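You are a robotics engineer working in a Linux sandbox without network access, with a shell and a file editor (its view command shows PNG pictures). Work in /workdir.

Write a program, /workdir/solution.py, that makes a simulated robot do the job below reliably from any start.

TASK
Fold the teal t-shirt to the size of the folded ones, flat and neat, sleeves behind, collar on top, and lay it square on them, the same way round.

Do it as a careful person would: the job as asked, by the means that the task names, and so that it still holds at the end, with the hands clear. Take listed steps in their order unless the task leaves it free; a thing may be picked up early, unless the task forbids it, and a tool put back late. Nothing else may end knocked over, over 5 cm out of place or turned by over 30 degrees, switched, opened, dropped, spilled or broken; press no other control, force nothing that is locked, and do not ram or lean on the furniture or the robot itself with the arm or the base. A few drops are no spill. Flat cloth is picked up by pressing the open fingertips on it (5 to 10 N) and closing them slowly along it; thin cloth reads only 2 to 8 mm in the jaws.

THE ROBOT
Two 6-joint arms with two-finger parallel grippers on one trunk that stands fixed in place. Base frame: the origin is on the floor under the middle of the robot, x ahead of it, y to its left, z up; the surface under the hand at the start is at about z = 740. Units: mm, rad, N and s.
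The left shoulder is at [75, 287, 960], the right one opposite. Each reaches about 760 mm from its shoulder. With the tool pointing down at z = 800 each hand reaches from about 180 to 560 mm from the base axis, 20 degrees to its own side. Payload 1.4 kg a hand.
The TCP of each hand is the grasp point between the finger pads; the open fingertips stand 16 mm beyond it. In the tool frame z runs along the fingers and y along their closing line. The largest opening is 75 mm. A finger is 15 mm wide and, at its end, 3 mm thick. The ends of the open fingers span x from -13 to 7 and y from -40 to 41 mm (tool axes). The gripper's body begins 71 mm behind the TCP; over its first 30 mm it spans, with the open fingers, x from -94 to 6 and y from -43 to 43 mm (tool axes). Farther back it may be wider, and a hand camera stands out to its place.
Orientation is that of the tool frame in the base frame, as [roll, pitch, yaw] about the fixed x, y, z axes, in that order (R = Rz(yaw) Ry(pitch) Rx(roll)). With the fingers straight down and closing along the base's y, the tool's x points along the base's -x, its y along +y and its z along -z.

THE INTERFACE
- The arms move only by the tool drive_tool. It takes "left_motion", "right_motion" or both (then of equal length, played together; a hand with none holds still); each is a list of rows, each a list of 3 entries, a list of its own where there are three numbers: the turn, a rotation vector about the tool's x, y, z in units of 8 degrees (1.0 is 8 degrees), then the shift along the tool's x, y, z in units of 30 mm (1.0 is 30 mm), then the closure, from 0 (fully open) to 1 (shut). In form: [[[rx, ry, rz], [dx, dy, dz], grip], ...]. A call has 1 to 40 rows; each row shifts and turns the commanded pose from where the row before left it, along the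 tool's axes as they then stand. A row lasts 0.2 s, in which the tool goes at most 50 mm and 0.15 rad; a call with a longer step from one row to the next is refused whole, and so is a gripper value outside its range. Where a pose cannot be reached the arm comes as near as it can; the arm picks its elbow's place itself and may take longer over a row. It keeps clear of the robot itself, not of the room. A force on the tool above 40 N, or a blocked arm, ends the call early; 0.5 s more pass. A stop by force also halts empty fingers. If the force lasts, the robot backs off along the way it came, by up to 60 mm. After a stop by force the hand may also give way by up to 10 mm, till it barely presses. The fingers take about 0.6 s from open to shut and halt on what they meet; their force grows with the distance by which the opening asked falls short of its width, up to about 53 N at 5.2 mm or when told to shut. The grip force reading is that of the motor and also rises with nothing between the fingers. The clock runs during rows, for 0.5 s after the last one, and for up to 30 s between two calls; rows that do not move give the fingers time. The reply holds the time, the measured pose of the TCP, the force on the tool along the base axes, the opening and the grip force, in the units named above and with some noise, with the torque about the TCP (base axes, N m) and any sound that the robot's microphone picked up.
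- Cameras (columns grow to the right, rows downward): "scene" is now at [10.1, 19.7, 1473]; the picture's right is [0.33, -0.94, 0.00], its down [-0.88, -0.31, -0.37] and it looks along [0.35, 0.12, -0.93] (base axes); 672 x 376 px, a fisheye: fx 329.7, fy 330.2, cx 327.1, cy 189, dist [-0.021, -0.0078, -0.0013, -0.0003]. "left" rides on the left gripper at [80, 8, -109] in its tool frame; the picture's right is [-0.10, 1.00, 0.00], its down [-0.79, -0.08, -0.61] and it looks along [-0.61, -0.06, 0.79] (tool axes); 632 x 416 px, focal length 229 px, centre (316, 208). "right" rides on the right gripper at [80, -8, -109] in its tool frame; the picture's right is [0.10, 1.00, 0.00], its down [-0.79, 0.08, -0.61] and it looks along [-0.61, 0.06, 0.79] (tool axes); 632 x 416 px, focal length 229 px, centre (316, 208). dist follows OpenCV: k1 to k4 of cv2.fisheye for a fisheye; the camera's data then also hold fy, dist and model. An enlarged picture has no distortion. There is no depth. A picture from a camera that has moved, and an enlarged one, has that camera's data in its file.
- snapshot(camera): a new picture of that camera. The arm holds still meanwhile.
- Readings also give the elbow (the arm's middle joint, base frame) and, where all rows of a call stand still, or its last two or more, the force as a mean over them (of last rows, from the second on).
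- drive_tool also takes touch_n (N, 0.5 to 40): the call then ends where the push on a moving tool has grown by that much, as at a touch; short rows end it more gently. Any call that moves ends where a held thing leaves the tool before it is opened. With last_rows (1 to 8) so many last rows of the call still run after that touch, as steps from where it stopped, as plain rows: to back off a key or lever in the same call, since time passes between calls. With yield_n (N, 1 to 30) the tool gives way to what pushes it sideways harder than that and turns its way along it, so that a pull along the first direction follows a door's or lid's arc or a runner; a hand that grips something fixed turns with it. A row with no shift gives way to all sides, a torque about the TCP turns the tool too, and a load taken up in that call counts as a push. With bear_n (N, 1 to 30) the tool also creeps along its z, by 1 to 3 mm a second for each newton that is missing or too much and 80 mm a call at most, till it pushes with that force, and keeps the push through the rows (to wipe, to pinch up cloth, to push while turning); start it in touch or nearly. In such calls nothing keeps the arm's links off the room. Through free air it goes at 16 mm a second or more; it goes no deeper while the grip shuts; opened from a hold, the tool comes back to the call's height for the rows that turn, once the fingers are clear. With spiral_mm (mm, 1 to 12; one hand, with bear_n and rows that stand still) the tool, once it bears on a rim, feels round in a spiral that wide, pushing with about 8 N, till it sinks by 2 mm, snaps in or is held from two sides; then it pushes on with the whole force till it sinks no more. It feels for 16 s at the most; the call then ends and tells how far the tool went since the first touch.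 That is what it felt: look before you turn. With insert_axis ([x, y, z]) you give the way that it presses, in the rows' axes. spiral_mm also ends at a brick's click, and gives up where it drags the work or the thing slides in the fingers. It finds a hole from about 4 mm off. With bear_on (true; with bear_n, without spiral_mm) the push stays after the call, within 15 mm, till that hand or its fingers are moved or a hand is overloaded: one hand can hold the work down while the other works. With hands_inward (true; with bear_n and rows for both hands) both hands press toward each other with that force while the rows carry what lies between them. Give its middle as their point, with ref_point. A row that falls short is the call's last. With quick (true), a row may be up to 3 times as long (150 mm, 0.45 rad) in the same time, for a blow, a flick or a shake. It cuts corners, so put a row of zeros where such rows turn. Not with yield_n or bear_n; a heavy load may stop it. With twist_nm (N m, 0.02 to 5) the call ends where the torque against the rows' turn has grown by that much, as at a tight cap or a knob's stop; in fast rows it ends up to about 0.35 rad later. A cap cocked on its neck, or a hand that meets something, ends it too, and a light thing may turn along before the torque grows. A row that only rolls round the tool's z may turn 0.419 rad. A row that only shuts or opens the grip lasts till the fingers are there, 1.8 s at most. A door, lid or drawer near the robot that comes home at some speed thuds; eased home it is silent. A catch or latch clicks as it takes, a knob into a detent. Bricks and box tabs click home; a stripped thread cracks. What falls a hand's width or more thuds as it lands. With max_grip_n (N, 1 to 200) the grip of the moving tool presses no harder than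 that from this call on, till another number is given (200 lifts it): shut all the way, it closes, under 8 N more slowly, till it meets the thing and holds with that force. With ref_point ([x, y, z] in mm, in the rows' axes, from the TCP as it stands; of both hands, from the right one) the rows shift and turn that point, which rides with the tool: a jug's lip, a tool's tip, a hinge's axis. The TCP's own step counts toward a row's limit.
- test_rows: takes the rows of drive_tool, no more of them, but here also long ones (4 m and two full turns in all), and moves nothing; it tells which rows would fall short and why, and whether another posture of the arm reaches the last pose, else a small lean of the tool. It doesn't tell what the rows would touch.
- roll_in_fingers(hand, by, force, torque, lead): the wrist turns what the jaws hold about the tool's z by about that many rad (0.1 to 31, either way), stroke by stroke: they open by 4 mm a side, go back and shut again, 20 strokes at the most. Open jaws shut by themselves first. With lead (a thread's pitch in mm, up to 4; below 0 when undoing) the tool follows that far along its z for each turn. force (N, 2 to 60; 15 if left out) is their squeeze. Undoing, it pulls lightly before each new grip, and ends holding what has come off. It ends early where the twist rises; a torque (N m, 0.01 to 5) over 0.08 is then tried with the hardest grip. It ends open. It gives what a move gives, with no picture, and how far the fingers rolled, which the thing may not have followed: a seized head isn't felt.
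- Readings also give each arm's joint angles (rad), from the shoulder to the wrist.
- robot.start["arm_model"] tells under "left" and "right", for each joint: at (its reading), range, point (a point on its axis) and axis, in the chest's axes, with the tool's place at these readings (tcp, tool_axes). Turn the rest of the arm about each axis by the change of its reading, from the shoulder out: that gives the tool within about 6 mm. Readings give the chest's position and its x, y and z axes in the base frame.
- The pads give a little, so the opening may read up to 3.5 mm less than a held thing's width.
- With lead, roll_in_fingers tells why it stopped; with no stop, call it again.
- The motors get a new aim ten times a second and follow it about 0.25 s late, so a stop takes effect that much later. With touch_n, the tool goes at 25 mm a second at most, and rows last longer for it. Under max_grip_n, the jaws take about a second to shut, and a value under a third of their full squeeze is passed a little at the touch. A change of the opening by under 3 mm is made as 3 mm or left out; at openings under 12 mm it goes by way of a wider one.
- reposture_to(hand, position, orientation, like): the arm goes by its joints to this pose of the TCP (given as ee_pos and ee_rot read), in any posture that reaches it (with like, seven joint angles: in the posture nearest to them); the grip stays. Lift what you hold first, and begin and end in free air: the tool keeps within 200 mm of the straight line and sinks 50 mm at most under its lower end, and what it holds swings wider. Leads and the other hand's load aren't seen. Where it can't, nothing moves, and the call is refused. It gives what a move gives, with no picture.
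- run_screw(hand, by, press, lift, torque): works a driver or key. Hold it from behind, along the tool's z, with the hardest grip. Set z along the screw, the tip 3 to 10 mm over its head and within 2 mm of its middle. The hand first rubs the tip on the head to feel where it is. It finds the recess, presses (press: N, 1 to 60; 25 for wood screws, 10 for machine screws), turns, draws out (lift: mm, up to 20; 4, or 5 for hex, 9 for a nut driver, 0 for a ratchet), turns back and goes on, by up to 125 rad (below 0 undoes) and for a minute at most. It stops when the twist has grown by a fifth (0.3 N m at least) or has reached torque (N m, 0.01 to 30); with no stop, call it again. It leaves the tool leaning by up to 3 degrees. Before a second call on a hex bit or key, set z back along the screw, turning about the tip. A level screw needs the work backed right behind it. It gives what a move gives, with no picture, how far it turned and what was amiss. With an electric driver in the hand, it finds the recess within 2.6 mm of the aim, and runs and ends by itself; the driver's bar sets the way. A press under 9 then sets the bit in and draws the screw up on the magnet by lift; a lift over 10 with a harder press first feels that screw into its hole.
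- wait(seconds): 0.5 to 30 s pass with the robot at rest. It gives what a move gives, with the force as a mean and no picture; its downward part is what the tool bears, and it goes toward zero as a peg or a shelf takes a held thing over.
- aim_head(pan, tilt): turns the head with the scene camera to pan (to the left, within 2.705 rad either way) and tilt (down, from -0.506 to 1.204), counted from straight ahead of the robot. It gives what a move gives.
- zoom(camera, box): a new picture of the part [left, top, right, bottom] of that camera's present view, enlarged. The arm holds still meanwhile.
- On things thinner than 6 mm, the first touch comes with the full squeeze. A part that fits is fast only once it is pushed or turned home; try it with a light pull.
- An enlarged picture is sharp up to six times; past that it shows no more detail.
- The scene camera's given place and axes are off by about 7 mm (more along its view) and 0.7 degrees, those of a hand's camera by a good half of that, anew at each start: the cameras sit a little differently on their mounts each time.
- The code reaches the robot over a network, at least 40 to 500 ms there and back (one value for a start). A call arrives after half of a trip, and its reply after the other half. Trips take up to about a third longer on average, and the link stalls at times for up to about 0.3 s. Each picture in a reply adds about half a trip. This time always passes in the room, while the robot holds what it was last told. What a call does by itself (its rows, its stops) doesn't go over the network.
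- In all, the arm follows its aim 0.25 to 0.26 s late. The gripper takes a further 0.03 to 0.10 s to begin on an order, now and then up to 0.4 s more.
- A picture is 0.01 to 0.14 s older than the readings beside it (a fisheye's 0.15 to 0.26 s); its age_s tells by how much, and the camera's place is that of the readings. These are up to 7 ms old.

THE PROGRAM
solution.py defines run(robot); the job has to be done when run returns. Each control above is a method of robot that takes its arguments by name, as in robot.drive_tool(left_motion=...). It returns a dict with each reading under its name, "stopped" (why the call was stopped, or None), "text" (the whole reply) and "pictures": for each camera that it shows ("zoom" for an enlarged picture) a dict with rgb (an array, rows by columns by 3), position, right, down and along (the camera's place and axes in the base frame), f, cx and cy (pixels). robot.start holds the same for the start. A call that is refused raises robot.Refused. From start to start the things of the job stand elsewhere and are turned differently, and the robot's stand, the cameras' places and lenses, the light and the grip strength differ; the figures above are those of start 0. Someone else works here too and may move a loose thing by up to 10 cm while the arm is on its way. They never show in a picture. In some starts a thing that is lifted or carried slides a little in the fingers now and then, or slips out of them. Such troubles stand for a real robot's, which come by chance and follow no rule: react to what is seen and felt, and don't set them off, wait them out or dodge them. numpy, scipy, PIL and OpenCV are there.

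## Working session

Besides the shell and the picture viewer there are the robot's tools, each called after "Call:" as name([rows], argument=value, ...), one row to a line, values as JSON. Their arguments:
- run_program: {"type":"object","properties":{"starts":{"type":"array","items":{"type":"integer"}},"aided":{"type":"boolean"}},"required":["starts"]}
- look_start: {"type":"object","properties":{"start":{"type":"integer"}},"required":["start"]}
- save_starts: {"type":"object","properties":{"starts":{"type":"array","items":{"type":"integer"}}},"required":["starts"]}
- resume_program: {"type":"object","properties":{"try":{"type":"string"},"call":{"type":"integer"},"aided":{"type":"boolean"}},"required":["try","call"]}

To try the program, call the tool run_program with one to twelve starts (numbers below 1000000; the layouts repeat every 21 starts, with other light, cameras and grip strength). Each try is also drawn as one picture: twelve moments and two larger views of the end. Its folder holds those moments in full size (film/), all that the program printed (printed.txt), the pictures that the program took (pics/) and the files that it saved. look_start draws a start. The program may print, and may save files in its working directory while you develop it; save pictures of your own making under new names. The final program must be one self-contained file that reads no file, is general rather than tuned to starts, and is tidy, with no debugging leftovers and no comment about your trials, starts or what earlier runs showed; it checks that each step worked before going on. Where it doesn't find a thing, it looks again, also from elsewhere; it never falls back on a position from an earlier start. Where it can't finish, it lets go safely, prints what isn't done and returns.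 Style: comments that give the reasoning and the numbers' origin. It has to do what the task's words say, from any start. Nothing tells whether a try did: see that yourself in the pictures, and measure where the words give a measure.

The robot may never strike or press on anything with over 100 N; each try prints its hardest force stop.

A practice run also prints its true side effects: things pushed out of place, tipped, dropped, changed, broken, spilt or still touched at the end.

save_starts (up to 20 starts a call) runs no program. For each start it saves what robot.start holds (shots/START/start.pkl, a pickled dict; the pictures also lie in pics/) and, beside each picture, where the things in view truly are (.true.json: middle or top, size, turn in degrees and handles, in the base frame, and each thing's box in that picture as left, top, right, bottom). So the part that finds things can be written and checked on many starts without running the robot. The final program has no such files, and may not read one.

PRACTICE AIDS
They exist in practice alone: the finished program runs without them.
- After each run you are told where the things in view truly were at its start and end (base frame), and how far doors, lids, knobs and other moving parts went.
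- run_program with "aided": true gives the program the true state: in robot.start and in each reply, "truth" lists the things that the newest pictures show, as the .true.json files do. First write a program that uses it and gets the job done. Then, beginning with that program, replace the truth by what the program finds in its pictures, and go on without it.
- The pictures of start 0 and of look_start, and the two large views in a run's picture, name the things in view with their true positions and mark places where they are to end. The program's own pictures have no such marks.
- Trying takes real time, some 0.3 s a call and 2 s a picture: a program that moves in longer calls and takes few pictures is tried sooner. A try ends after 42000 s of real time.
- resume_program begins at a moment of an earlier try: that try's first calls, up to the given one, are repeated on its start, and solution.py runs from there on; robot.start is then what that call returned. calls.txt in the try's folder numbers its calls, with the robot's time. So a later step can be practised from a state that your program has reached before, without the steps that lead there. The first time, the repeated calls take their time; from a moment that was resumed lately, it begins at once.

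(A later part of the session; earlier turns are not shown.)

View /workdir/pics/sheet.png

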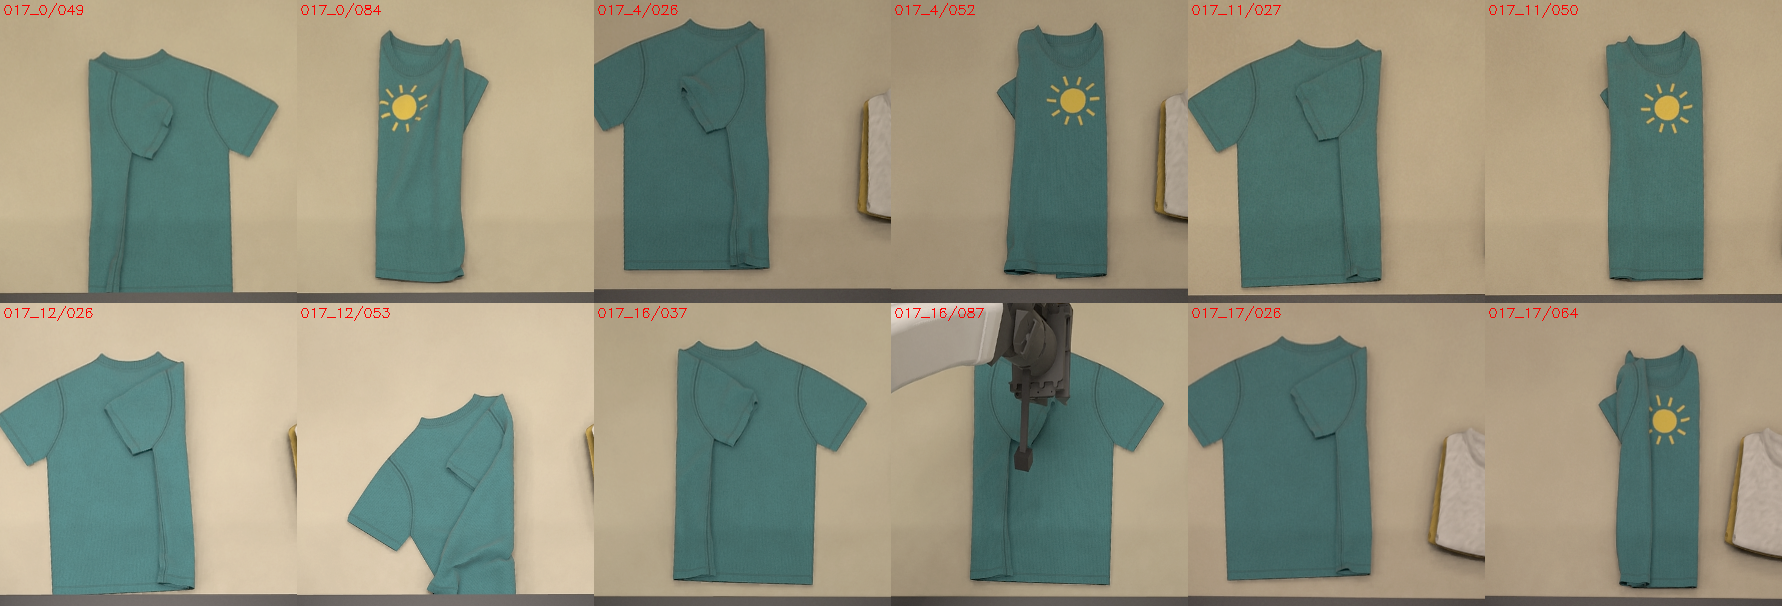

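```bash
cd /workdir; ls; ls dev; cat dev/base.py
```

```text
__pycache__
dev
pics
runs
shots
solution.py
start0
al.py
base.py
coll.py
crop.py
geo.py
job.py
kin.py
lib.py
mk.sh
old
ops.py
sheet.py
tops.py
x1.py
x2.py
import time
import cv2
import numpy as np
from scipy import ndimage
from scipy.optimize import least_squares, minimize
from scipy.spatial.transform import Rotation

import os, builtins
START = int(os.getcwd().rsplit('start', 1)[1]) if 'start' in os.getcwd() and os.getcwd()[-1].isdigit() else 0
def print(*a):
    with open('log.txt', 'a') as f: builtins.print(*a, file=f)
def say(*a):
    print(*a); builtins.print(*a)
np.set_printoptions(precision=1, suppress=True, linewidth=170)
HANDS = ('left', 'right')
SIDE = {'left': 1, 'right': -1}
UP = np.array([0., 0., 1.])
TABLE = 740.
CLOTH = 744.
TIP = 16.


def attitude(yaw, pitch=0., roll=0.):
    return Rotation.from_euler('ZYX', [yaw, -pitch, roll], degrees=True).as_matrix() @ np.diag([-1., 1., -1.])


def angles(R):
    yaw, pitch, roll = Rotation.from_matrix(R @ np.diag([-1., 1., -1.])).as_euler('ZYX', degrees=True)
    return np.array([yaw, -pitch, roll])


def rotvec(R):
    return Rotation.from_matrix(R).as_rotvec()


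def rotmat(v):
    return Rotation.from_rotvec(v).as_matrix()


class Frame:
    def __init__(self, origin, angle):
        self.origin, self.angle = np.array([origin[0], origin[1], 0.]), angle
        c, s = np.cos(np.radians(angle)), np.sin(np.radians(angle))
        self.u, self.v = np.array([c, s, 0.]), np.array([-s, c, 0.])

    def at(self, u, v, z=0.):
        return self.origin + u * self.u + v * self.v + z * UP

    def local(self, p):
        d = np.asarray(p)[..., :2] - self.origin[:2]
        return np.stack([d @ self.u[:2], d @ self.v[:2]], -1)


BASE = {'left': np.array([60., 300., 960.]), 'right': np.array([60., -300., 960.])}
UPPER, FORE = 264., 252.2
BODY = np.array([(x, y, z) for x in (6, -94) for y in (-43, 43) for z in (-71, -101, -130)]
                + [(x, y, z) for x in (65, 95) for y in (-22, 22) for z in (-95, -125)], float)
PLATE_X, PLATE_Z = 167., 852.


def margins(hand, tip, R, floor):
    x, z = R[:, 0], R[:, 2]
    tcp = tip - TIP * z
    wrist = tcp - 166.3 * z - 44 * x - BASE[hand]
    out = np.array([wrist[0], wrist[1], 0.]) / np.hypot(wrist[0], wrist[1])
    dip = np.arctan2(z @ out, z[2]) % (2 * np.pi)
    r, h = wrist @ out - 74 * np.sin(dip) - 20, wrist[2] - 74 * np.cos(dip)
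    span = np.hypot(r, h)
    elbow = np.arccos(np.clip((span ** 2 - UPPER ** 2 - FORE ** 2) / (2 * UPPER * FORE), -1, .995))
    shoulder = np.arctan2(r, h) - np.arctan2(FORE * np.sin(elbow), UPPER + FORE * np.cos(elbow))
    bend = dip - shoulder - elbow - np.arctan2(60, 245)
    x0 = np.cos(dip) * out - np.sin(dip) * UP
    roll = np.arctan2(np.cross(x0, x) @ z, x0 @ x)
    body = tcp + BODY @ R.T
    dx, dz = body[:, 0] - PLATE_X, body[:, 2] - PLATE_Z
    plate = np.where((dx > 0) & (dz > 0), np.hypot(dx, dz), np.maximum(dx, dz))
    return np.concatenate([[(UPPER + FORE - span - 16) / 200, 1.466 - abs(bend), 1.98 - abs(roll)],
                           (plate - 24) / 200, (body[:, 2] - floor) / 200])


def feasible(hand, tips, want, weights=(1, 1, 1), floor=750., guess=None, bias=None):
    want, weights = np.radians(want), np.array(weights, float)
    shift, turn = bias or (np.zeros(3), np.eye(3))

    def room(d):
        R = attitude(*np.degrees(want + d))
        return np.concatenate([margins(hand, t - shift, turn.T @ R, floor) for t in tips])

    d = np.zeros(3)
    if room(d).min() < 0:
        d = minimize(lambda d: (weights * d * d).sum() / weights.max(), d if guess is None else np.radians(guess) - want, method='SLSQP',
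                     constraints={'type': 'ineq', 'fun': room}, bounds=[(-1.5, 1.5)] * 3,
                     options={'maxiter': 80, 'ftol': 1e-8}).x
        if room(d).min() < -.01: print('  nosolve', hand, tips[0], np.degrees(d), room(d).argmin(), round(room(d).min(), 2))
    return np.degrees(want + d)


class Arms:
    def __init__(self, robot):
        self.robot, self.state = robot, robot.start
        self.aim = {h: self.reading(h) for h in HANDS}
        self.opening = {h: self.width(h) if self.state[h + '_finger_force'] < 8 else 0. for h in HANDS}
        self.bias = {h: (np.zeros(3), np.eye(3)) for h in HANDS}
        self.goal = dict(self.aim)
        self.n = 0; self.verbose = False

    def call(self, name, **args):
        reply = getattr(self.robot, name)(**args); self.n += 1
        if 'left_ee_pos' in reply:
            self.state = reply
        return reply

    def width(self, h):
        return self.state[h + '_gripper_width']

    def reading(self, h):
        R = Rotation.from_euler('xyz', self.state[h + '_ee_rot']).as_matrix()
        return np.array(self.state[h + '_ee_pos']) + TIP * R[:, 2], R

    def actual(self, h):
        (tip, R), (shift, turn) = self.reading(h), self.bias[h]
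        return tip + shift, turn @ R

    def planned(self, h):
        (tip, R), (shift, turn) = self.aim[h], self.bias[h]
        return tip + shift, turn @ R

    def show(self, tag, hs=HANDS):
        f = lambda v: ','.join(f'{x:.0f}' for x in v)
        o = f"[{self.n} t={self.state['clock']:.0f}] {tag}"
        for h in hs:
            T, R = self.actual(h); P, S = self.planned(h)
            o += f" | {h[0]} {f(T)} a{f(angles(R))} e{f(T-P)} r{f(np.degrees(rotvec(R@S.T)))} F{f(self.state[h+'_contact_force'])} w{self.width(h)}"
        print(o)

    def rows(self, paths, step, turn_step):
        """paths: hand -> [(tip, R, opening)]"""
        count = max(map(len, paths.values()))
        last = {h: self.aim[h] for h in paths}
        rows, poses = {h: [] for h in paths}, {h: [] for h in paths}
        for k in range(count):
            nxt = {}
            for h, path in paths.items():
                tip, R, opening = path[min(k, len(path) - 1)]
                shift, turn = self.bias[h]
                nxt[h] = (tip - shift, turn.T @ R, self.opening[h] if opening is None else opening)
            parts = 1 + int(max(max(np.linalg.norm(nxt[h][0] - last[h][0]) / step,
                                    np.linalg.norm(rotvec(last[h][1].T @ nxt[h][1])) / turn_step) for h in paths))
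            for h in paths:
                (T0, R0), (T1, R1, opening) = last[h], nxt[h]
                spin = rotvec(R0.T @ R1) / parts
                for j in range(1, parts + 1):
                    T, R = T0 + (T1 - T0) * j / parts, R0 @ rotmat(spin * j)
                    Tp, Rp = last[h]
                    shift = Rp.T @ (T - TIP * R[:, 2] - Tp + TIP * Rp[:, 2])
                    rows[h].append([(spin / np.radians(8)).tolist(), (shift / 30).tolist(), float(np.clip(1 - opening / 75, 0, 1))])
                    poses[h].append((T, R, opening))
                    last[h] = (T, R)
        return rows, poses

    def clear(self, paths):
        every = 1 + max(map(len, paths.values())) // 38
        rows = self.rows({h: path[:-1:every] + path[-1:] for h, path in paths.items()}, 1000, 3)[0]
        text = self.call('test_rows', **{h + '_motion': rows[h] for h in paths})['text']
        if 'fall short' in text: print('   test:', text[:300])
        return 'would fall short' not in text

    def drive(self, paths, step=45., turn_step=.13, tag='', **options):
        rows, poses = self.rows(paths, step, turn_step)
        total = len(next(iter(rows.values())))
        for i in range(0, total, 40):
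            reply = self.call('drive_tool', **{h + '_motion': rows[h][i:i + 40] for h in paths}, **options)
            short = bool(reply['stopped']) or 'out of reach' in reply['text']
            for h in paths:
                T, R, self.opening[h] = poses[h][min(i + 40, total) - 1]
                self.aim[h] = (T, R)
            std = ('clock', 'left_', 'right_', 'chest', 'head pan', 'left joints allow', 'right joints allow')
            ex = [l[:220] for l in reply['text'].split('\n') if not l.startswith(std)]
            if self.verbose or ex: self.show(tag, list(paths))
            for e in ex: print('    !', e)
            if short or 'bear_n' in options:
                for h in paths:
                    self.aim[h] = self.reading(h)
            if short:
                return False
        return True

    def settle(self, goals, tolerance=2.5, tries=2, axes=(1, 1, 1)):
        for _ in range(tries):
            paths = {}
            for h, (tip, R) in goals.items():
                (T, S), (Tp, Sp) = self.actual(h), self.planned(h)
                miss, skew = (tip - T) * axes, rotvec(R @ S.T)
                if np.linalg.norm(miss) > tolerance or np.linalg.norm(skew) > .02:
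                    paths[h] = [(Tp + miss, rotmat(skew) @ Sp, None)]
            if not paths:
                return
            self.drive(paths, tag='settle')

    def plan(self, ways, weights=(1, 1, 1), floor=750.):
        """ways: hand -> [(tip, (yaw, pitch, roll), opening)]"""
        paths = {}
        for h, way in ways.items():
            paths[h], guess = [], None
            for tip, want, opening in way:
                guess = feasible(h, [tip], want, weights, floor, guess, self.bias[h])
                paths[h].append((tip, attitude(*guess), opening))
        return paths

    def follow(self, ways, **options):
        return self.drive(self.plan(ways), **options)

    def park(self, hands=HANDS):
        spot = {'left': (np.array([280., 400., 885.]), attitude(0), None), 'right': (np.array([200., -640., 885.]), attitude(-50), None)}
        return self.drive({h: [spot[h]] for h in hands}, tag='park')


def project(cam, points):
    d = np.asarray(points, float) - cam['position']
    x, y, z = d @ cam['right'], d @ cam['down'], d @ cam['along']
    if cam.get('model') == 'fisheye':
        r = np.hypot(x, y) + 1e-9
        t, k = np.arctan2(r, z), cam['dist']
        t = t * (1 + k[0] * t ** 2 + k[1] * t ** 4 + k[2] * t ** 6 + k[3] * t ** 8)
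        return np.stack([cam['cx'] + cam['f'] * t * x / r, cam['cy'] + cam['fy'] * t * y / r], -1)
    return np.stack([cam['cx'] + cam['f'] * x / z, cam['cy'] + cam['f'] * y / z], -1)


MAP_X, MAP_Y = np.arange(100., 900.), np.arange(-750., 650.)


def top_view(cam, z):
    X, Y = np.meshgrid(MAP_X, MAP_Y, indexing='ij')
    uv = project(cam, np.stack([X, Y, np.full_like(X, z)], -1)).astype(np.float32)
    return cv2.remap(cam['rgb'], uv[..., 0], uv[..., 1], cv2.INTER_LINEAR)


def square(n):
    return np.ones((n, n), np.uint8)


def segment(rgb):
    """Returns the teal mask and where nothing dark hides its border."""
    f = cv2.GaussianBlur(rgb, (3, 3), 0).astype(np.float32)
    red, cool = f[..., 0], (f[..., 1] + f[..., 2]) / 2
    table = red > .75 * np.percentile(red[red > 0], 90)
    mask = cool > 1.36 * np.median(cool[table] / red[table]) * red + 3
    dark = ~mask & (red < .42 * np.median(red[table]))
    dark = cv2.dilate(cv2.erode(dark.astype(np.uint8), square(7)), square(21))
    return cv2.morphologyEx(mask.astype(np.uint8), cv2.MORPH_OPEN, square(3)), dark == 0


class Outline:
    def __init__(self, cam, z):
        self.z, self.view = z, top_view(cam, z)
        mask, clear = segment(self.view)
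        mask = cv2.morphologyEx(mask, cv2.MORPH_CLOSE, square(5))
        rim = max(cv2.findContours(mask, cv2.RETR_EXTERNAL, cv2.CHAIN_APPROX_NONE)[0], key=cv2.contourArea)
        self.mask = cv2.drawContours(np.zeros_like(mask), [rim], 0, 1, -1)
        rim = rim[:, 0]
        self.points = np.stack([MAP_X[rim[:, 1]], MAP_Y[rim[:, 0]]], 1)
        self.clear = clear[rim[:, 1], rim[:, 0]]
        self.field = ndimage.gaussian_filter(cv2.distanceTransform(1 - self.mask, cv2.DIST_L2, 5) - cv2.distanceTransform(self.mask, cv2.DIST_L2, 5), 1.5)

    def distance(self, p):
        return ndimage.map_coordinates(self.field, [p[..., 0] - MAP_X[0], p[..., 1] - MAP_Y[0]], order=1, mode='nearest')


def register(cam, tip, outline, prior):
    mask, clear = segment(cam['rgb'])
    rims = [k[:, 0] for k in cv2.findContours(mask, cv2.RETR_EXTERNAL, cv2.CHAIN_APPROX_NONE)[0] if cv2.contourArea(k) > 200]
    if not rims:
        return None
    p = np.vstack(rims)
    p = p[clear[p[:, 1], p[:, 0]] & (p.min(1) > 2) & (p[:, 0] < mask.shape[1] - 3) & (p[:, 1] < mask.shape[0] - 3)][::3]
    rays = cam['along'] + np.outer((p[:, 0] - cam['cx']) / cam['f'], cam['right']) + np.outer((p[:, 1] - cam['cy']) / cam['f'], cam['down'])
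    rays /= np.linalg.norm(rays, axis=1)[:, None]

    def hits(x, rays):
        turn = rotmat(x[3:])
        eye, r = tip + turn @ (cam['position'] - tip) + x[:3], rays @ turn.T
        reach = (outline.z - eye[2]) / np.minimum(r[:, 2], -.05)
        return eye + r * reach[:, None], reach, -r[:, 2]

    x = np.concatenate([prior[0], rotvec(prior[1])])
    ground, reach, steep = hits(x, rays)
    use = (ground[:, 0] > 205) & (steep > .15)
    rays, sigma = rays[use], (.7 + reach / cam['f'] / np.maximum(steep, .1))[use]
    if len(rays) < 30:
        return None
    spread, expect = np.array([15, 15, 5, .05, .05, .05]), np.array([0, 0, 4, 0, 0, 0])
    share = np.sqrt(40 / max(len(rays), 120))
    for scale in (30, 10, 3, 1.5, 1):
        weight = share / sigma / np.hypot(1, outline.distance(hits(x, rays)[0]) / sigma / scale)
        fit = least_squares(lambda x: np.concatenate([outline.distance(hits(x, rays)[0]) * weight, (x - expect) / spread]), x,
                            x_scale=spread, jac='3-point', max_nfev=15)
        x = fit.x
    miss = np.median(abs(outline.distance(hits(x, rays)[0]) / sigma))
    sd = np.sqrt(np.diag(np.linalg.inv(fit.jac.T @ fit.jac)))
    print(f'   reg d{x[:3]} r{np.degrees(x[3:])} miss {miss:.2f} n{len(rays)} sd{sd[:3]}{np.degrees(sd[3:])}')
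    return (x[:3], rotmat(x[3:])), miss


PILE_TOP = 782.


def find_pile(cam):
    view = top_view(cam, PILE_TOP - 9)
    f = cv2.GaussianBlur(view, (5, 5), 0).astype(np.float32) + 1
    red, blue = f[..., 0], f[..., 2]
    table = red > .75 * np.percentile(red[red > 5], 90)
    pale = (blue / red > 1.11 * np.median((blue / red)[table])) & (red > .55 * np.median(red[table]))
    pale = cv2.morphologyEx(cv2.morphologyEx(pale.astype(np.uint8), cv2.MORPH_CLOSE, square(5)), cv2.MORPH_OPEN, square(15))
    best = None
    for rim in cv2.findContours(pale, cv2.RETR_EXTERNAL, cv2.CHAIN_APPROX_NONE)[0]:
        p = np.stack([MAP_X[rim[:, 0, 1]], MAP_Y[rim[:, 0, 0]]], 1)
        centre, size, angle = cv2.minAreaRect(p.astype(np.float32))
        fill = cv2.contourArea(rim) / (size[0] * size[1] + 1)
        if 150 < min(size) and max(size) < 290 and fill > .8 and (best is None or fill > best[0]):
            f = Frame(centre, (angle + 45) % 90 - 45)
            best = fill, f, np.ptp(f.local(p), axis=0)
    return best, view, pale
```

```bash
cd /workdir; cat dev/job.py; cat dev/x1.py; cat dev/mk.sh
```

```text
class Job:
    def __init__(self, robot):
        self.arms = Arms(robot)
        self.scene = None

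    def look(self, z=CLOTH):
        a = self.arms
        if self.scene is None:
            self.scene = a.call('snapshot', camera='scene')['pictures']['scene']
            self.shirt = Outline(self.scene, z)
        uv = project(self.scene, [(x, y, z) for x in (190, 780) for y in self.span])
        lo, hi = np.maximum(uv.min(0), 0), np.minimum(uv.max(0), [671, 375])
        cam = a.call('zoom', camera='scene', box=[int(k) for k in (*lo, *hi)])['pictures']['zoom']
        self.shirt = Outline(cam, z)
        return self.shirt
    span = (-360, 440)

    def sight(self, h):
        a = self.arms
        cam = a.call('snapshot', camera=h)['pictures'][h]
        found = register(cam, a.reading(h)[0], self.shirt, a.bias[h])
        if found and found[1] < 1:
            a.bias[h] = found[0]
            return True
        return False

    def pinch(self, spots, width=40., force=8., rows=12, z=CLOTH, tries=3):
        "spots: hand -> (point, attitude, way further onto the cloth)"
        a = self.arms
        todo = list(spots)
        for h in todo:
            a.bias[h] = (a.bias[h][0] * [1, 1, 0], np.eye(3))
        for attempt in range(tries):
            tips = {h: np.array([*spots[h][0][:2], z]) + 5 * attempt * spots[h][2] for h in todo}
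            pose = lambda h, high, level: attitude(*feasible(h, [tips[h] + high * UP], spots[h][1], (5, 1, level), bias=a.bias[h]))
            a.drive({h: [(tips[h] + 50 * UP, pose(h, 50, 3), width)] for h in todo}, tag='over')
            for h in todo:
                self.sight(h)
            low = {h: (tips[h] + 14 * UP, pose(h, 14, 30)) for h in todo}
            a.drive({h: [(T, R, width)] for h, (T, R) in low.items()}, step=20, tag='near')
            a.settle(low, axes=(1, 1, 0))
            a.drive({h: [(*a.planned(h), width)] * 6 for h in todo}, bear_n=force + attempt, tag='bear')
            for h in todo: print('   landed', h, a.actual(h)[0] - tips[h], angles(a.actual(h)[1]), angles(low[h][1]))
            for _ in range(3):
                now = max(a.width(h) for h in todo)
                steps = np.linspace(now, 0, int(now / width * rows) + 2)[1:]
                if a.drive({h: [(*a.planned(h), w) for w in (*steps, 0, 0)] for h in todo}, bear_n=force + attempt, tag='pinch'):
                    break
            a.show('PINCH', todo)
            self.widths.append([a.width(h) for h in todo])
            for h in todo:
                a.bias[h] = (a.bias[h][0] + UP * (z - a.actual(h)[0][2]), a.bias[h][1])
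            todo = [h for h in todo if a.width(h) < 1.5]
            if not todo:
                return True
            a.drive({h: [(a.planned(h)[0] + UP * d, a.planned(h)[1], w) for d, w in ((8, 0), (16, width), (30, width))] for h in todo}, tag='again')
        return False
    widths = []

    def edge_frame(self, side):
        """frame with origin at the hem corner of that side, along the side seam; and the sleeve tip"""
        p = self.shirt.points
        corner = p[np.argmax(p @ [-1, side])]
        seam = p[(p[:, 0] > corner[0] + 15) & (p[:, 0] < corner[0] + 200) & (abs(p[:, 1] - corner[1]) < 70)]
        dx, dy, x, y = cv2.fitLine(seam.astype(np.float32), cv2.DIST_HUBER, 0, .01, .01).ravel()
        f = Frame((x, y), np.degrees(np.arctan(dy / dx)))
        f = Frame(f.at(f.local(corner)[0], -side * 166), f.angle)
        uv = f.local(p)
        tip = uv[side * uv[:, 1] > (side * uv[:, 1]).max() - 3].mean(0)
        print('  frame', f.origin, round(f.angle, 1), 'tip', tip, 'top', uv[:, 0].max().round())
        return f, tip

    def profile(self, f, us=(20, 120, 220, 320, 400)):
        uv = f.local(self.shirt.points)
        say(' u', uv[:, 0].min().round(), uv[:, 0].max().round(), *[f'{uv[abs(uv[:, 0] - u) < 4, 1].min():.0f}:{uv[abs(uv[:, 0] - u) < 4, 1].max():.0f}' for u in us if (abs(uv[:, 0] - u) < 4).any()])

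    def swing(self, side, f, to, uv, lift, arc_of, sweep, sink):
        """drags the held points uv from frame f to frame to, carries them along arc_of and lets go with a sweep"""
        a = self.arms
        own, other = ('left', 'right') if side > 0 else ('right', 'left')
        y0 = {h: angles(a.planned(h)[1]) for h in HANDS}; p0 = {h: a.planned(h)[0] for h in HANDS}
        inward = -side * to.v
        for lean, pitch in ((35, -10), (42, -10), (42, -20), (50, -20)):
            want = {own: np.array([to.angle, 0, 0]), other: np.array([to.angle, pitch, side * lean])}
            first = {h: arc_of(h, 0) for h in HANDS}
            n = int(max(np.linalg.norm(first[own] - p0[own]) / 12, 6))
            drag, arc, away = ({h: [] for h in HANDS} for _ in range(3))
            for h in HANDS:
                for t in np.linspace(0, 1, n + 1)[1:]:
                    drag[h].append((p0[h] + (first[h] - p0[h]) * [t, t, min(1, 3 * t)], y0[h] + (want[h] - y0[h]) * min(1, n * t / 6), 0))
                arc[h] = [(arc_of(h, k), want[h], 0) for k in np.linspace(0, 1, 21)[1:]]
                for t in (0, *np.linspace(.1, 1, 7)):
                    away[h].append((arc[h][-1][0] + inward * sweep * t - UP * t * sink, want[h], 30))
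                for t in (.5, 1):
                    away[h].append((arc[h][-1][0] + inward * (sweep + 10 * t) + UP * t * 40, want[h], 30))
            drag, arc, away = a.plan(drag), a.plan(arc), a.plan(away)
            if a.clear({h: drag[h] + arc[h] + away[h] for h in HANDS}):
                break
        print('  lean', lean, pitch)
        a.drive(drag, tag='drag'); a.settle({h: drag[h][-1][:2] for h in HANDS}, tries=1, tolerance=6); a.show('drag')
        a.drive(arc, tag='fold'); a.settle({h: arc[h][-1][:2] for h in HANDS}, tries=1); a.show('fold')
        for h in HANDS: a.call('snapshot', camera=h)
        a.drive({h: [(T + a.planned(h)[0] - arc[h][-1][0], R, w) for T, R, w in away[h]] for h in HANDS}, tag='away')
        a.drive({other: [(a.planned(other)[0] + [20, -side * 120, 60], a.planned(other)[1], None)]}, tag='back')
        a.park()

    def fold_side(self, side, crease=93., high=35):
        a = self.arms
        f, tip = self.edge_frame(side)
        own, other = ('left', 'right') if side > 0 else ('right', 'left')
        uv0 = {own: (tip[0] - 8, abs(tip[1]) - 15), other: (45, 166 - 8)}
        self.pinch({h: (f.at(u, side * v), (f.angle, 0, 0), -side * f.v) for h, (u, v) in uv0.items()})
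        uv = {h: f.local(a.actual(h)[0]) - [0, side * 18] for h in HANDS}
        r = {own: abs(uv[own][1]) - crease - 14, other: max(abs(uv[other][1]) - crease - 4, 8)}
        y = f.origin[1] + side * 28
        to = Frame((np.clip(f.origin[0], 205, 225), y if side * y > -40 else -side * 40), f.angle / 2)
        def arc_of(h, k):
            return to.at(*uv[h], CLOTH + 18 + (high - 18) * k + (.85 * r[h] + 8) * np.sin(np.pi * k)) - side * to.v * r[h] * (1 - np.cos(np.pi * k))
        self.swing(side, f, to, uv, 18, arc_of, 70, 13)
        return to

    def roll_over(self, side, wide=186., far=385., high=50, sweep=50, sink=12, short=20):
        a = self.arms
        f, _ = self.edge_frame(-side)
        own, other = ('left', 'right') if side > 0 else ('right', 'left')
        p = f.local(self.shirt.points)
        us = {own: far, other: 40}
        crease = {h: (side * p[abs(p[:, 0] - u) < 8, 1]).max() for h, u in us.items()}
        print('  crease', crease)
        self.pinch({h: (f.at(us[h], side * (crease[h] - 8)), (f.angle, 0, 0), -side * f.v) for h in HANDS}, z=CLOTH + 2)
        uv = {h: f.local(a.actual(h)[0]) - [0, side * 18] for h in HANDS}
        to = Frame((np.clip(f.origin[0], 205, 215), side * 30), 0)
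        reach = {h: abs(uv[h][1]) + wide / 2 for h in HANDS}
        def arc_of(h, k):
            r = reach[h] - short
            t0, t1 = np.arcsin(60 / r), np.pi - np.arcsin((high - 15) / r); t = t0 + (t1 - t0) * k
            return to.at(uv[h][0], side * (wide / 2 + r * np.cos(t)), CLOTH + 15 * k + r * np.sin(t) * (1 - .08 * np.sin(np.pi * k)))
        self.swing(side, f, to, uv, 60, arc_of, sweep, sink)
        return to

    def strip_frame(self):
        p = self.shirt.points
        (x, y), _, angle = cv2.minAreaRect(p.astype(np.float32))
        f = Frame((x, y), (angle + 45) % 90 - 45)
        for _ in range(2):
            uv = f.local(p); us = np.linspace(uv[:, 0].min() + 30, uv[:, 0].max() - 60, 12)
            lo = np.array([uv[abs(uv[:, 0] - u) < 5, 1].min() for u in us]); hi = np.array([uv[abs(uv[:, 0] - u) < 5, 1].max() for u in us])
            k, c = np.polyfit(us, (lo + hi) / 2, 1)
            f = Frame(f.at(0, c), f.angle + np.degrees(k))
        uv = f.local(p)
        f = Frame(f.at(np.median(uv[(abs(uv[:, 1]) < 70) & (uv[:, 0] < 0), 0]), 0), f.angle)
        return f, f.local(p)[:, 0].max(), (hi - lo)[0]

    def see_pile(self):
        cam = self.arms.call('snapshot', camera='scene')['pictures']['scene']
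        _, self.pile, self.size = find_pile(cam)[0]
        self.pile = Frame(self.pile.origin, self.pile.angle - 1.5)

    def lay(self, waist=215., inset=22., over=25., spread=6.):
        a = self.arms
        f, length, width = self.strip_frame()
        p = f.local(self.shirt.points); row = p[abs(p[:, 0] - waist) < 8, 1]
        edge = {'left': row.max(), 'right': row.min()}
        print('  strip', f.origin, f.angle, length, width, edge)
        self.pinch({h: (f.at(waist, edge[h] - SIDE[h] * inset), (f.angle - SIDE[h] * 90, 28, 0), -SIDE[h] * f.v) for h in HANDS}, z=CLOTH + 3)
        self.see_pile(); pile = self.pile
        p0 = {h: a.planned(h)[0] for h in HANDS}; half = np.linalg.norm(p0['left'] - p0['right']) / 2 + spread
        hang = length - waist - 12
        mid = (p0['left'] + p0['right']) / 2
        def pair(centre, angle):
            g = Frame(centre, angle); tips = {h: g.at(0, SIDE[h] * half, centre[2]) for h in HANDS}
            return {h: (tips[h], (angle - SIDE[h] * 90, 28, 0), 0) for h in HANDS}
        top = PILE_TOP + hang + 20
        centres = [(mid + UP * (top - mid[2]) * t, f.angle) for t in np.linspace(0, 1, 18)[1:]]
        far, near = pile.at(117 + over, 0, top), pile.at(-117 + 14, 0, PILE_TOP + 25)
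        c0 = centres[-1][0]
        centres += [(c0 + (far - c0) * t, f.angle + (pile.angle - f.angle) * t) for t in np.linspace(0, 1, 20)[1:]]
        low = far - 20 * UP
        down = [(low, pile.angle)] + [(low + (near - low) * [t + .25 * t * (1 - t), t + .25 * t * (1 - t), t - .25 * t * (1 - t)], pile.angle) for t in np.linspace(0, 1, 25)[1:]]
        ways = lambda cs: {h: [pair(*c)[h] for c in cs] for h in HANDS}
        a.follow(ways(centres), tag='carry'); a.show('far'); a.call('snapshot', camera='scene')
        path = a.plan(ways(down))
        a.drive(path, tag='down'); a.settle({h: path[h][-1][:2] for h in HANDS}, tries=1); a.show('laid')
        for h in HANDS: a.call('snapshot', camera=h)
        a.drive({h: [(*a.planned(h), w) for w in (8, 16, 24, 32)] for h in HANDS}, tag='open')
        a.follow({h: [(a.planned(h)[0] + (40 * UP + SIDE[h] * 25 * pile.v) * t, angles(a.planned(h)[1]), None) for t in (.3, .6, 1, 2)] for h in HANDS}, tag='up')
        a.follow({'left': [(np.array([350., 0, 900]), (-60, 20, 0), None)]})
        a.park()


def run(robot):
    t0 = time.time(); j = Job(robot); a = j.arms
    a.call('aim_head', pan=0., tilt=1.1); a.park(); j.look()
    p = j.shirt.points; near = p[p[:, 0] < p[:, 0].min() + 120]
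    side = -1 if near[:, 1].min() + near[:, 1].max() > 0 else 1
    to = j.fold_side(side); j.look(); j.profile(to); j.span = (-330, 330)
    to = j.roll_over(side); j.look(750); j.profile(to)
    j.lay(); j.span = (-620, -80); j.look(795); j.profile(j.pile, (-80, -40, 0, 40, 80))
    say('real', round(time.time() - t0), j.widths)
#!/bin/bash
cd /workdir; cat dev/base.py dev/job.py "$@" > solution.py; python3 -m py_compile solution.py
```

```bash
cd /workdir; ls runs | tail -30; cat runs/017_start12/log.txt | cut -c1-260; ls runs/017_start12/pics
```

```text
011_start0
012_start0
013_start0
013_start19
013_start7
014_start100
014_start121
014_start142
014_start16
014_start163
014_start184
014_start205
014_start226
014_start247
014_start37
014_start58
014_start79
015_start0
015_start34
015_start40
015_start46
015_start58
015_start7
016_start58
017_start0
017_start11
017_start12
017_start16
017_start17
017_start4
  frame [191.7  44.8   0. ] 3.3 tip [ 332.3 -256.8] top 441.0
   reg d[-5.9  8.4  3. ] r[-0.8  1.7  4.4] miss 0.14 n175 sd[1.3 0.7 1.4][0.4 0.8 0.4]
   reg d[-2.9  1.1  6.1] r[-1.7 -3.8  1. ] miss 0.21 n153 sd[3.8 0.9 3. ][0.4 0.3 0.4]
   landed right [-0.2  1.4  0.3] [4.  1.1 0.2] [3.3 1.3 0. ]
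   landed left [-5.7  1.1 10.7] [ 3.3 -6.7  0.3] [ 3.3 -5.1 -0. ]
[11 t=29] PINCH | r 528,-172,743 a3,1,2 e0,0,0 r0,0,0 F-5,-0,9 w2.9 | l 236,-105,755 a3,-8,1 e0,0,0 r0,0,0 F2,-1,9 w2.3
  lean 35 -10
[14 t=32] drag | l 247,-120,760 a0,-11,-35 e6,-2,-12 r-0,-3,-0 F2,-2,-2 w2.3 | r 535,-194,758 a1,2,-0 e0,-3,-11 r-1,-0,-0 F-0,0,-1 w2.9
[16 t=38] fold | l 244,-43,775 a2,-9,-35 e6,-3,-12 r0,-2,0 F0,-0,-2 w2.3 | r 531,28,774 a-0,16,10 e4,-7,-16 r-2,-1,0 F-2,-1,-0 w2.9
 u -10.0 429.0 -100:160 -99:161 -94:162 -91:253 -91:117
  frame [200.6  10.1   0. ] 2.3 tip [321.8 255.4] top 433.0
  crease {'right': np.float64(88.66045365386488), 'left': np.float64(95.01725862079145)}
[23 t=52] over | l 248,-78,790 a1,1,-2 e4,-3,-6 r-2,-1,-1 F-2,2,0 w40.3 | r 595,-53,790 a2,28,4 e7,2,-6 r0,-2,-1 F-4,-1,0 w39.9
    ! left hand out of reach, approached as far as the arm can: row 16 (row 16: the arm would meet the other arm; short by 4.0 mm and 0.0 rad)
   reg d[-2.7  1.5  5.9] r[-1.5 -3.9  1.1] miss 0.20 n129 sd[4.7 0.9 2.3][0.5 0.3 0.4]
   reg d[-14.5   4.    1.1] r[-3.1  0.5  3.2] miss 0.15 n150 sd[3.9 0.8 3.2][0.5 1.6 0.8]
[26 t=54] near | l 247,-74,778 a4,1,-1 e3,1,18 r-1,-5,1 F-3,3,1 w40.3 | r 584,-61,786 a7,26,-1 e-4,-6,26 r-1,0,3 F-6,-3,1 w39.9
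    ! right hand out of reach, approached as far as the arm can: row 1 (row 1: the arm would meet the other arm; short by 11.0 mm and 0.017 rad)
[27 t=55] settle | l 243,-75,775 a2,-4,0 e-1,0,-2 r0,-0,0 F-5,6,0 w40.3 | r 587,-64,787 a6,26,-1 e-2,-8,1 r-1,0,3 F-7,-4,1 w39.9
    ! right hand out of reach, approached as far as the arm can: row 1 (row 1: the arm would meet the other arm; short by 6.0 mm and 0.052 rad)
    ! the left forearm leant on something, up to 9 N
[28 t=56] settle | r 587,-64,786 a6,26,-1 e-2,-8,-0 r-1,0,3 F-6,-4,0 w39.9
    ! right hand out of reach, approached as far as the arm can: row 1 (row 1: the arm would meet the other arm; short by 8.0 mm and 0.052 rad)
    ! the left forearm leant on something, up to 9 N
[29 t=58] bear | l 239,-69,756 a3,-5,1 e-4,6,-19 r1,2,0 F2,0,8 w40.3 | r 597,-59,775 a6,27,-1 e11,5,-11 r0,-1,-0 F-9,-5,3 w39.9
    ! the right forearm leant on something, up to 16 N
   landed left [-5.3  6.2 10.3] [ 2.6 -5.2  1. ] [ 2.2 -3.7 -0. ]
   landed right [ 9.  -3.7 29.4] [ 6.2 26.5 -0.9] [ 2.9 26.2  0.4]
[30 t=60] pinch | l 224,-54,759 a3,-9,4 e-15,15,2 r3,4,-0 F2,-0,4 w5.5 | r 601,-63,773 a6,27,-1 e4,-4,-3 r0,-0,-0 F3,1,0 w10.9
    ! the left forearm leant on something, up to 38 N
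    ! hardest press of base, trunk or arm so far: 40 N
    ! stops so far: 1
    ! stopped in row 11 (right hand): the arm was blocked (forearm on the other arm); the commanded pose is now the measured one
[31 t=62] pinch | l 217,-53,760 a3,-12,4 e-6,1,1 r0,2,0 F-3,3,2 w6.3 | r 609,-62,780 a5,28,-0 e7,1,7 r1,-1,-0 F5,2,-0 w7.1
    ! the left forearm leant on something, up to 22 N
    ! hardest press of base, trunk or arm so far: 40 N
    ! stops so far: 1
    ! stopped in row 2 (left hand): the held thing left the tool; the commanded pose is now the measured one
[32 t=62] pinch | l 216,-52,760 a3,-12,4 e-1,1,-0 r0,0,-0 F0,2,3 w5.2 | r 615,-59,788 a5,30,0 e7,3,8 r1,-1,0 F-0,-1,0 w4.4
    ! the left forearm leant on something, up to 7 N
    ! hardest press of base, trunk or arm so far: 40 N
    ! stops so far: 1
    ! stopped in row 1 (left hand): the held thing left the tool; the commanded pose is now the measured one
[32 t=62] PINCH | l 216,-52,760 a3,-12,4 e0,0,0 r0,0,0 F0,2,3 w5.2 | r 615,-59,788 a5,30,0 e0,0,0 r0,0,0 F-0,-1,0 w4.4
  lean 35 -10
[34 t=67] drag | l 219,-225,807 a-1,-9,-36 e1,-1,3 r-1,-1,-1 F-2,5,0 w3.1 | r 615,-251,798 a-1,24,2 e-2,-1,-6 r-0,1,-1 F6,1,0 w0.0
    ! the right forearm leant on something, up to 6 N
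    ! hardest press of base, trunk or arm so far: 40 N
    ! stops so far: 1
[35 t=68] settle | l 219,-224,804 a0,-10,-35 e1,-1,2 r-1,-1,-1 F-2,3,1 w3.1 | r 617,-250,804 a-1,25,3 e-2,-2,-6 r-1,1,-1 F-1,1,-1 w0.0
    ! hardest press of base, trunk or arm so far: 40 N
    ! stops so far: 1
[35 t=68] drag | l 219,-224,804 a0,-10,-35 e1,-1,2 r-1,-1,-1 F-2,3,1 w3.1 | r 617,-250,804 a-1,25,3 e-2,-2,-6 r-1,1,-1 F-1,1,-1 w0.0
[36 t=72] fold | l 218,-9,793 a1,-10,-34 e-1,2,-1 r1,-0,0 F-1,-0,1 w3.1 | r 610,11,792 a-0,34,16 e-6,-2,-2 r-1,1,1 F-0,-1,1 w0.0
    ! hardest press of base, trunk or arm so far: 40 N
    ! stops so far: 1
[37 t=74] settle | l 220,-11,793 a0,-10,-35 e1,2,-2 r1,-0,1 F-2,1,2 w3.1 | r 618,14,793 a-2,35,18 e-5,-1,-3 r-1,1,1 F-6,-3,0 w0.0
    ! hardest press of base, trunk or arm so far: 40 N
    ! stops so far: 1
[37 t=74] fold | l 220,-11,793 a0,-10,-35 e1,2,-2 r1,-0,1 F-2,1,2 w3.1 | r 618,14,793 a-2,35,18 e-5,-1,-3 r-1,1,1 F-6,-3,0 w0.0
[40 t=77] away | l 225,44,832 a0,-9,-35 e6,-2,-2 r0,-1,0 F-1,0,-1 w30.2 | r 619,76,827 a-1,42,22 e-4,1,-9 r-0,1,-0 F-0,-1,-2 w30.0
    ! hardest press of base, trunk or arm so far: 40 N
    ! stops so far: 1
[41 t=78] back | l 245,163,892 a1,-9,-35 e6,-4,-3 r0,-1,1 F-0,0,-1 w30.2
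    ! hardest press of base, trunk or arm so far: 40 N
    ! stops so far: 1
[42 t=83] park | l 278,396,885 a1,-0,-1 e-2,-4,0 r-1,0,1 F-2,-1,0 w30.2 | r 204,-645,889 a-51,2,-0 e4,-5,4 r-2,-1,-1 F-1,2,-0 w30.0
    ! hardest press of base, trunk or arm so far: 40 N
    ! stops so far: 1
 u -14.0 349.0 -95:52 -93:208 -91:147 -86:15
  strip [194.5 -24.3   0. ] 5.666516233216292 355.0056718155547 155.64070774799654 {'left': np.float64(147.52710179113245), 'right': np.float64(-119.32985233674458)}
[44 t=88] over | l 395,126,798 a-83,27,-0 e-1,4,1 r1,0,1 F-2,0,1 w40.1 | r 417,-102,798 a94,28,0 e-1,-2,1 r-0,0,-1 F-3,-0,-0 w39.9
    ! hardest press of base, trunk or arm so far: 40 N
    ! stops so far: 1
   reg d[ 1.2 -6.6  9.8] r[3.3 0.7 0. ] miss 0.63 n182 sd[1.6 1.1 3.5][0.8 0.8 0.6]
   reg d[-6.9  3.9  5.8] r[-0.2 -1.2  3.3] miss 0.25 n83 sd[4.4 5.3 3. ][0.7 0.7 1.3]
[47 t=90] near | l 396,124,763 a-84,27,-0 e-0,2,2 r1,0,0 F1,0,1 w40.1 | r 415,-103,763 a96,27,1 e-3,-3,2 r-1,0,1 F-0,-0,3 w39.9
    ! hardest press of base, trunk or arm so far: 40 N
    ! stops so far: 1
[48 t=91] settle | r 416,-101,761 a95,28,1 e-5,-4,0 r-1,1,0 F-3,-2,2 w39.9
    ! hardest press of base, trunk or arm so far: 40 N
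    ! stops so far: 1
[49 t=93] bear | l 399,113,752 a-85,28,0 e3,-8,-9 r-0,-0,-0 F-3,2,9 w40.1 | r 417,-96,757 a95,28,1 e-4,1,-4 r-1,1,0 F-2,-2,9 w39.9
    ! hardest press of base, trunk or arm so far: 40 N
    ! stops so far: 1
   landed left [ 2.9 -8.5  5. ] [-84.6  28.2   0.4] [-84.3  28.    0. ]
   landed right [-0.7  3.8  9.9] [95.  27.9  0.6] [95.7 28.   0. ]
[50 t=96] pinch | l 400,108,752 a-85,29,0 e1,-5,-0 r-1,-0,-0 F-1,2,5 w17.4 | r 422,-92,758 a96,29,-1 e5,4,1 r1,-1,0 F-0,-1,6 w18.3
    ! hardest press of base, trunk or arm so far: 40 N
    ! stops so far: 1
    ! stopped in row 7 (right hand): the held thing left the tool; the commanded pose is now the measured one
[51 t=98] pinch | l 400,105,752 a-85,30,0 e0,-3,-0 r-0,-0,-0 F0,0,3 w11.5 | r 422,-91,758 a96,29,-1 e-0,0,0 r0,-0,-0 F0,-1,5 w12.4
    ! hardest press of base, trunk or arm so far: 40 N
    ! stops so far: 1
    ! stopped in row 2 (right hand): the held thing left the tool; the commanded pose is now the measured one
[52 t=100] pinch | l 404,98,750 a-86,31,1 e4,-7,-1 r-1,-1,-0 F-2,2,11 w2.1 | r 422,-89,757 a96,29,-1 e-0,2,-1 r0,0,0 F-4,-2,9 w4.2
    ! hardest press of base, trunk or arm so far: 40 N
    ! stops so far: 1
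[52 t=100] PINCH | l 404,98,750 a-86,31,1 e0,0,0 r0,0,0 F-2,2,11 w2.1 | r 422,-89,757 a96,29,-1 e0,0,0 r0,0,0 F-4,-2,9 w4.2
000_left.json
000_left.png
000_right.json
000_right.png
000_scene.json
000_scene.png
003_scene.json
003_scene.png
004_zoom.json
004_zoom.png
006_right.json
006_right.png
007_left.json
007_left.png
020_left.json
020_left.png
021_right.json
021_right.png
026_zoom.json
026_zoom.png
029_left.json
029_left.png
030_right.json
030_right.png
047_left.json
047_left.png
048_right.json
048_right.png
053_zoom.json
053_zoom.png
056_left.json
056_left.png
057_right.json
057_right.png
066_scene.json
066_scene.png
```

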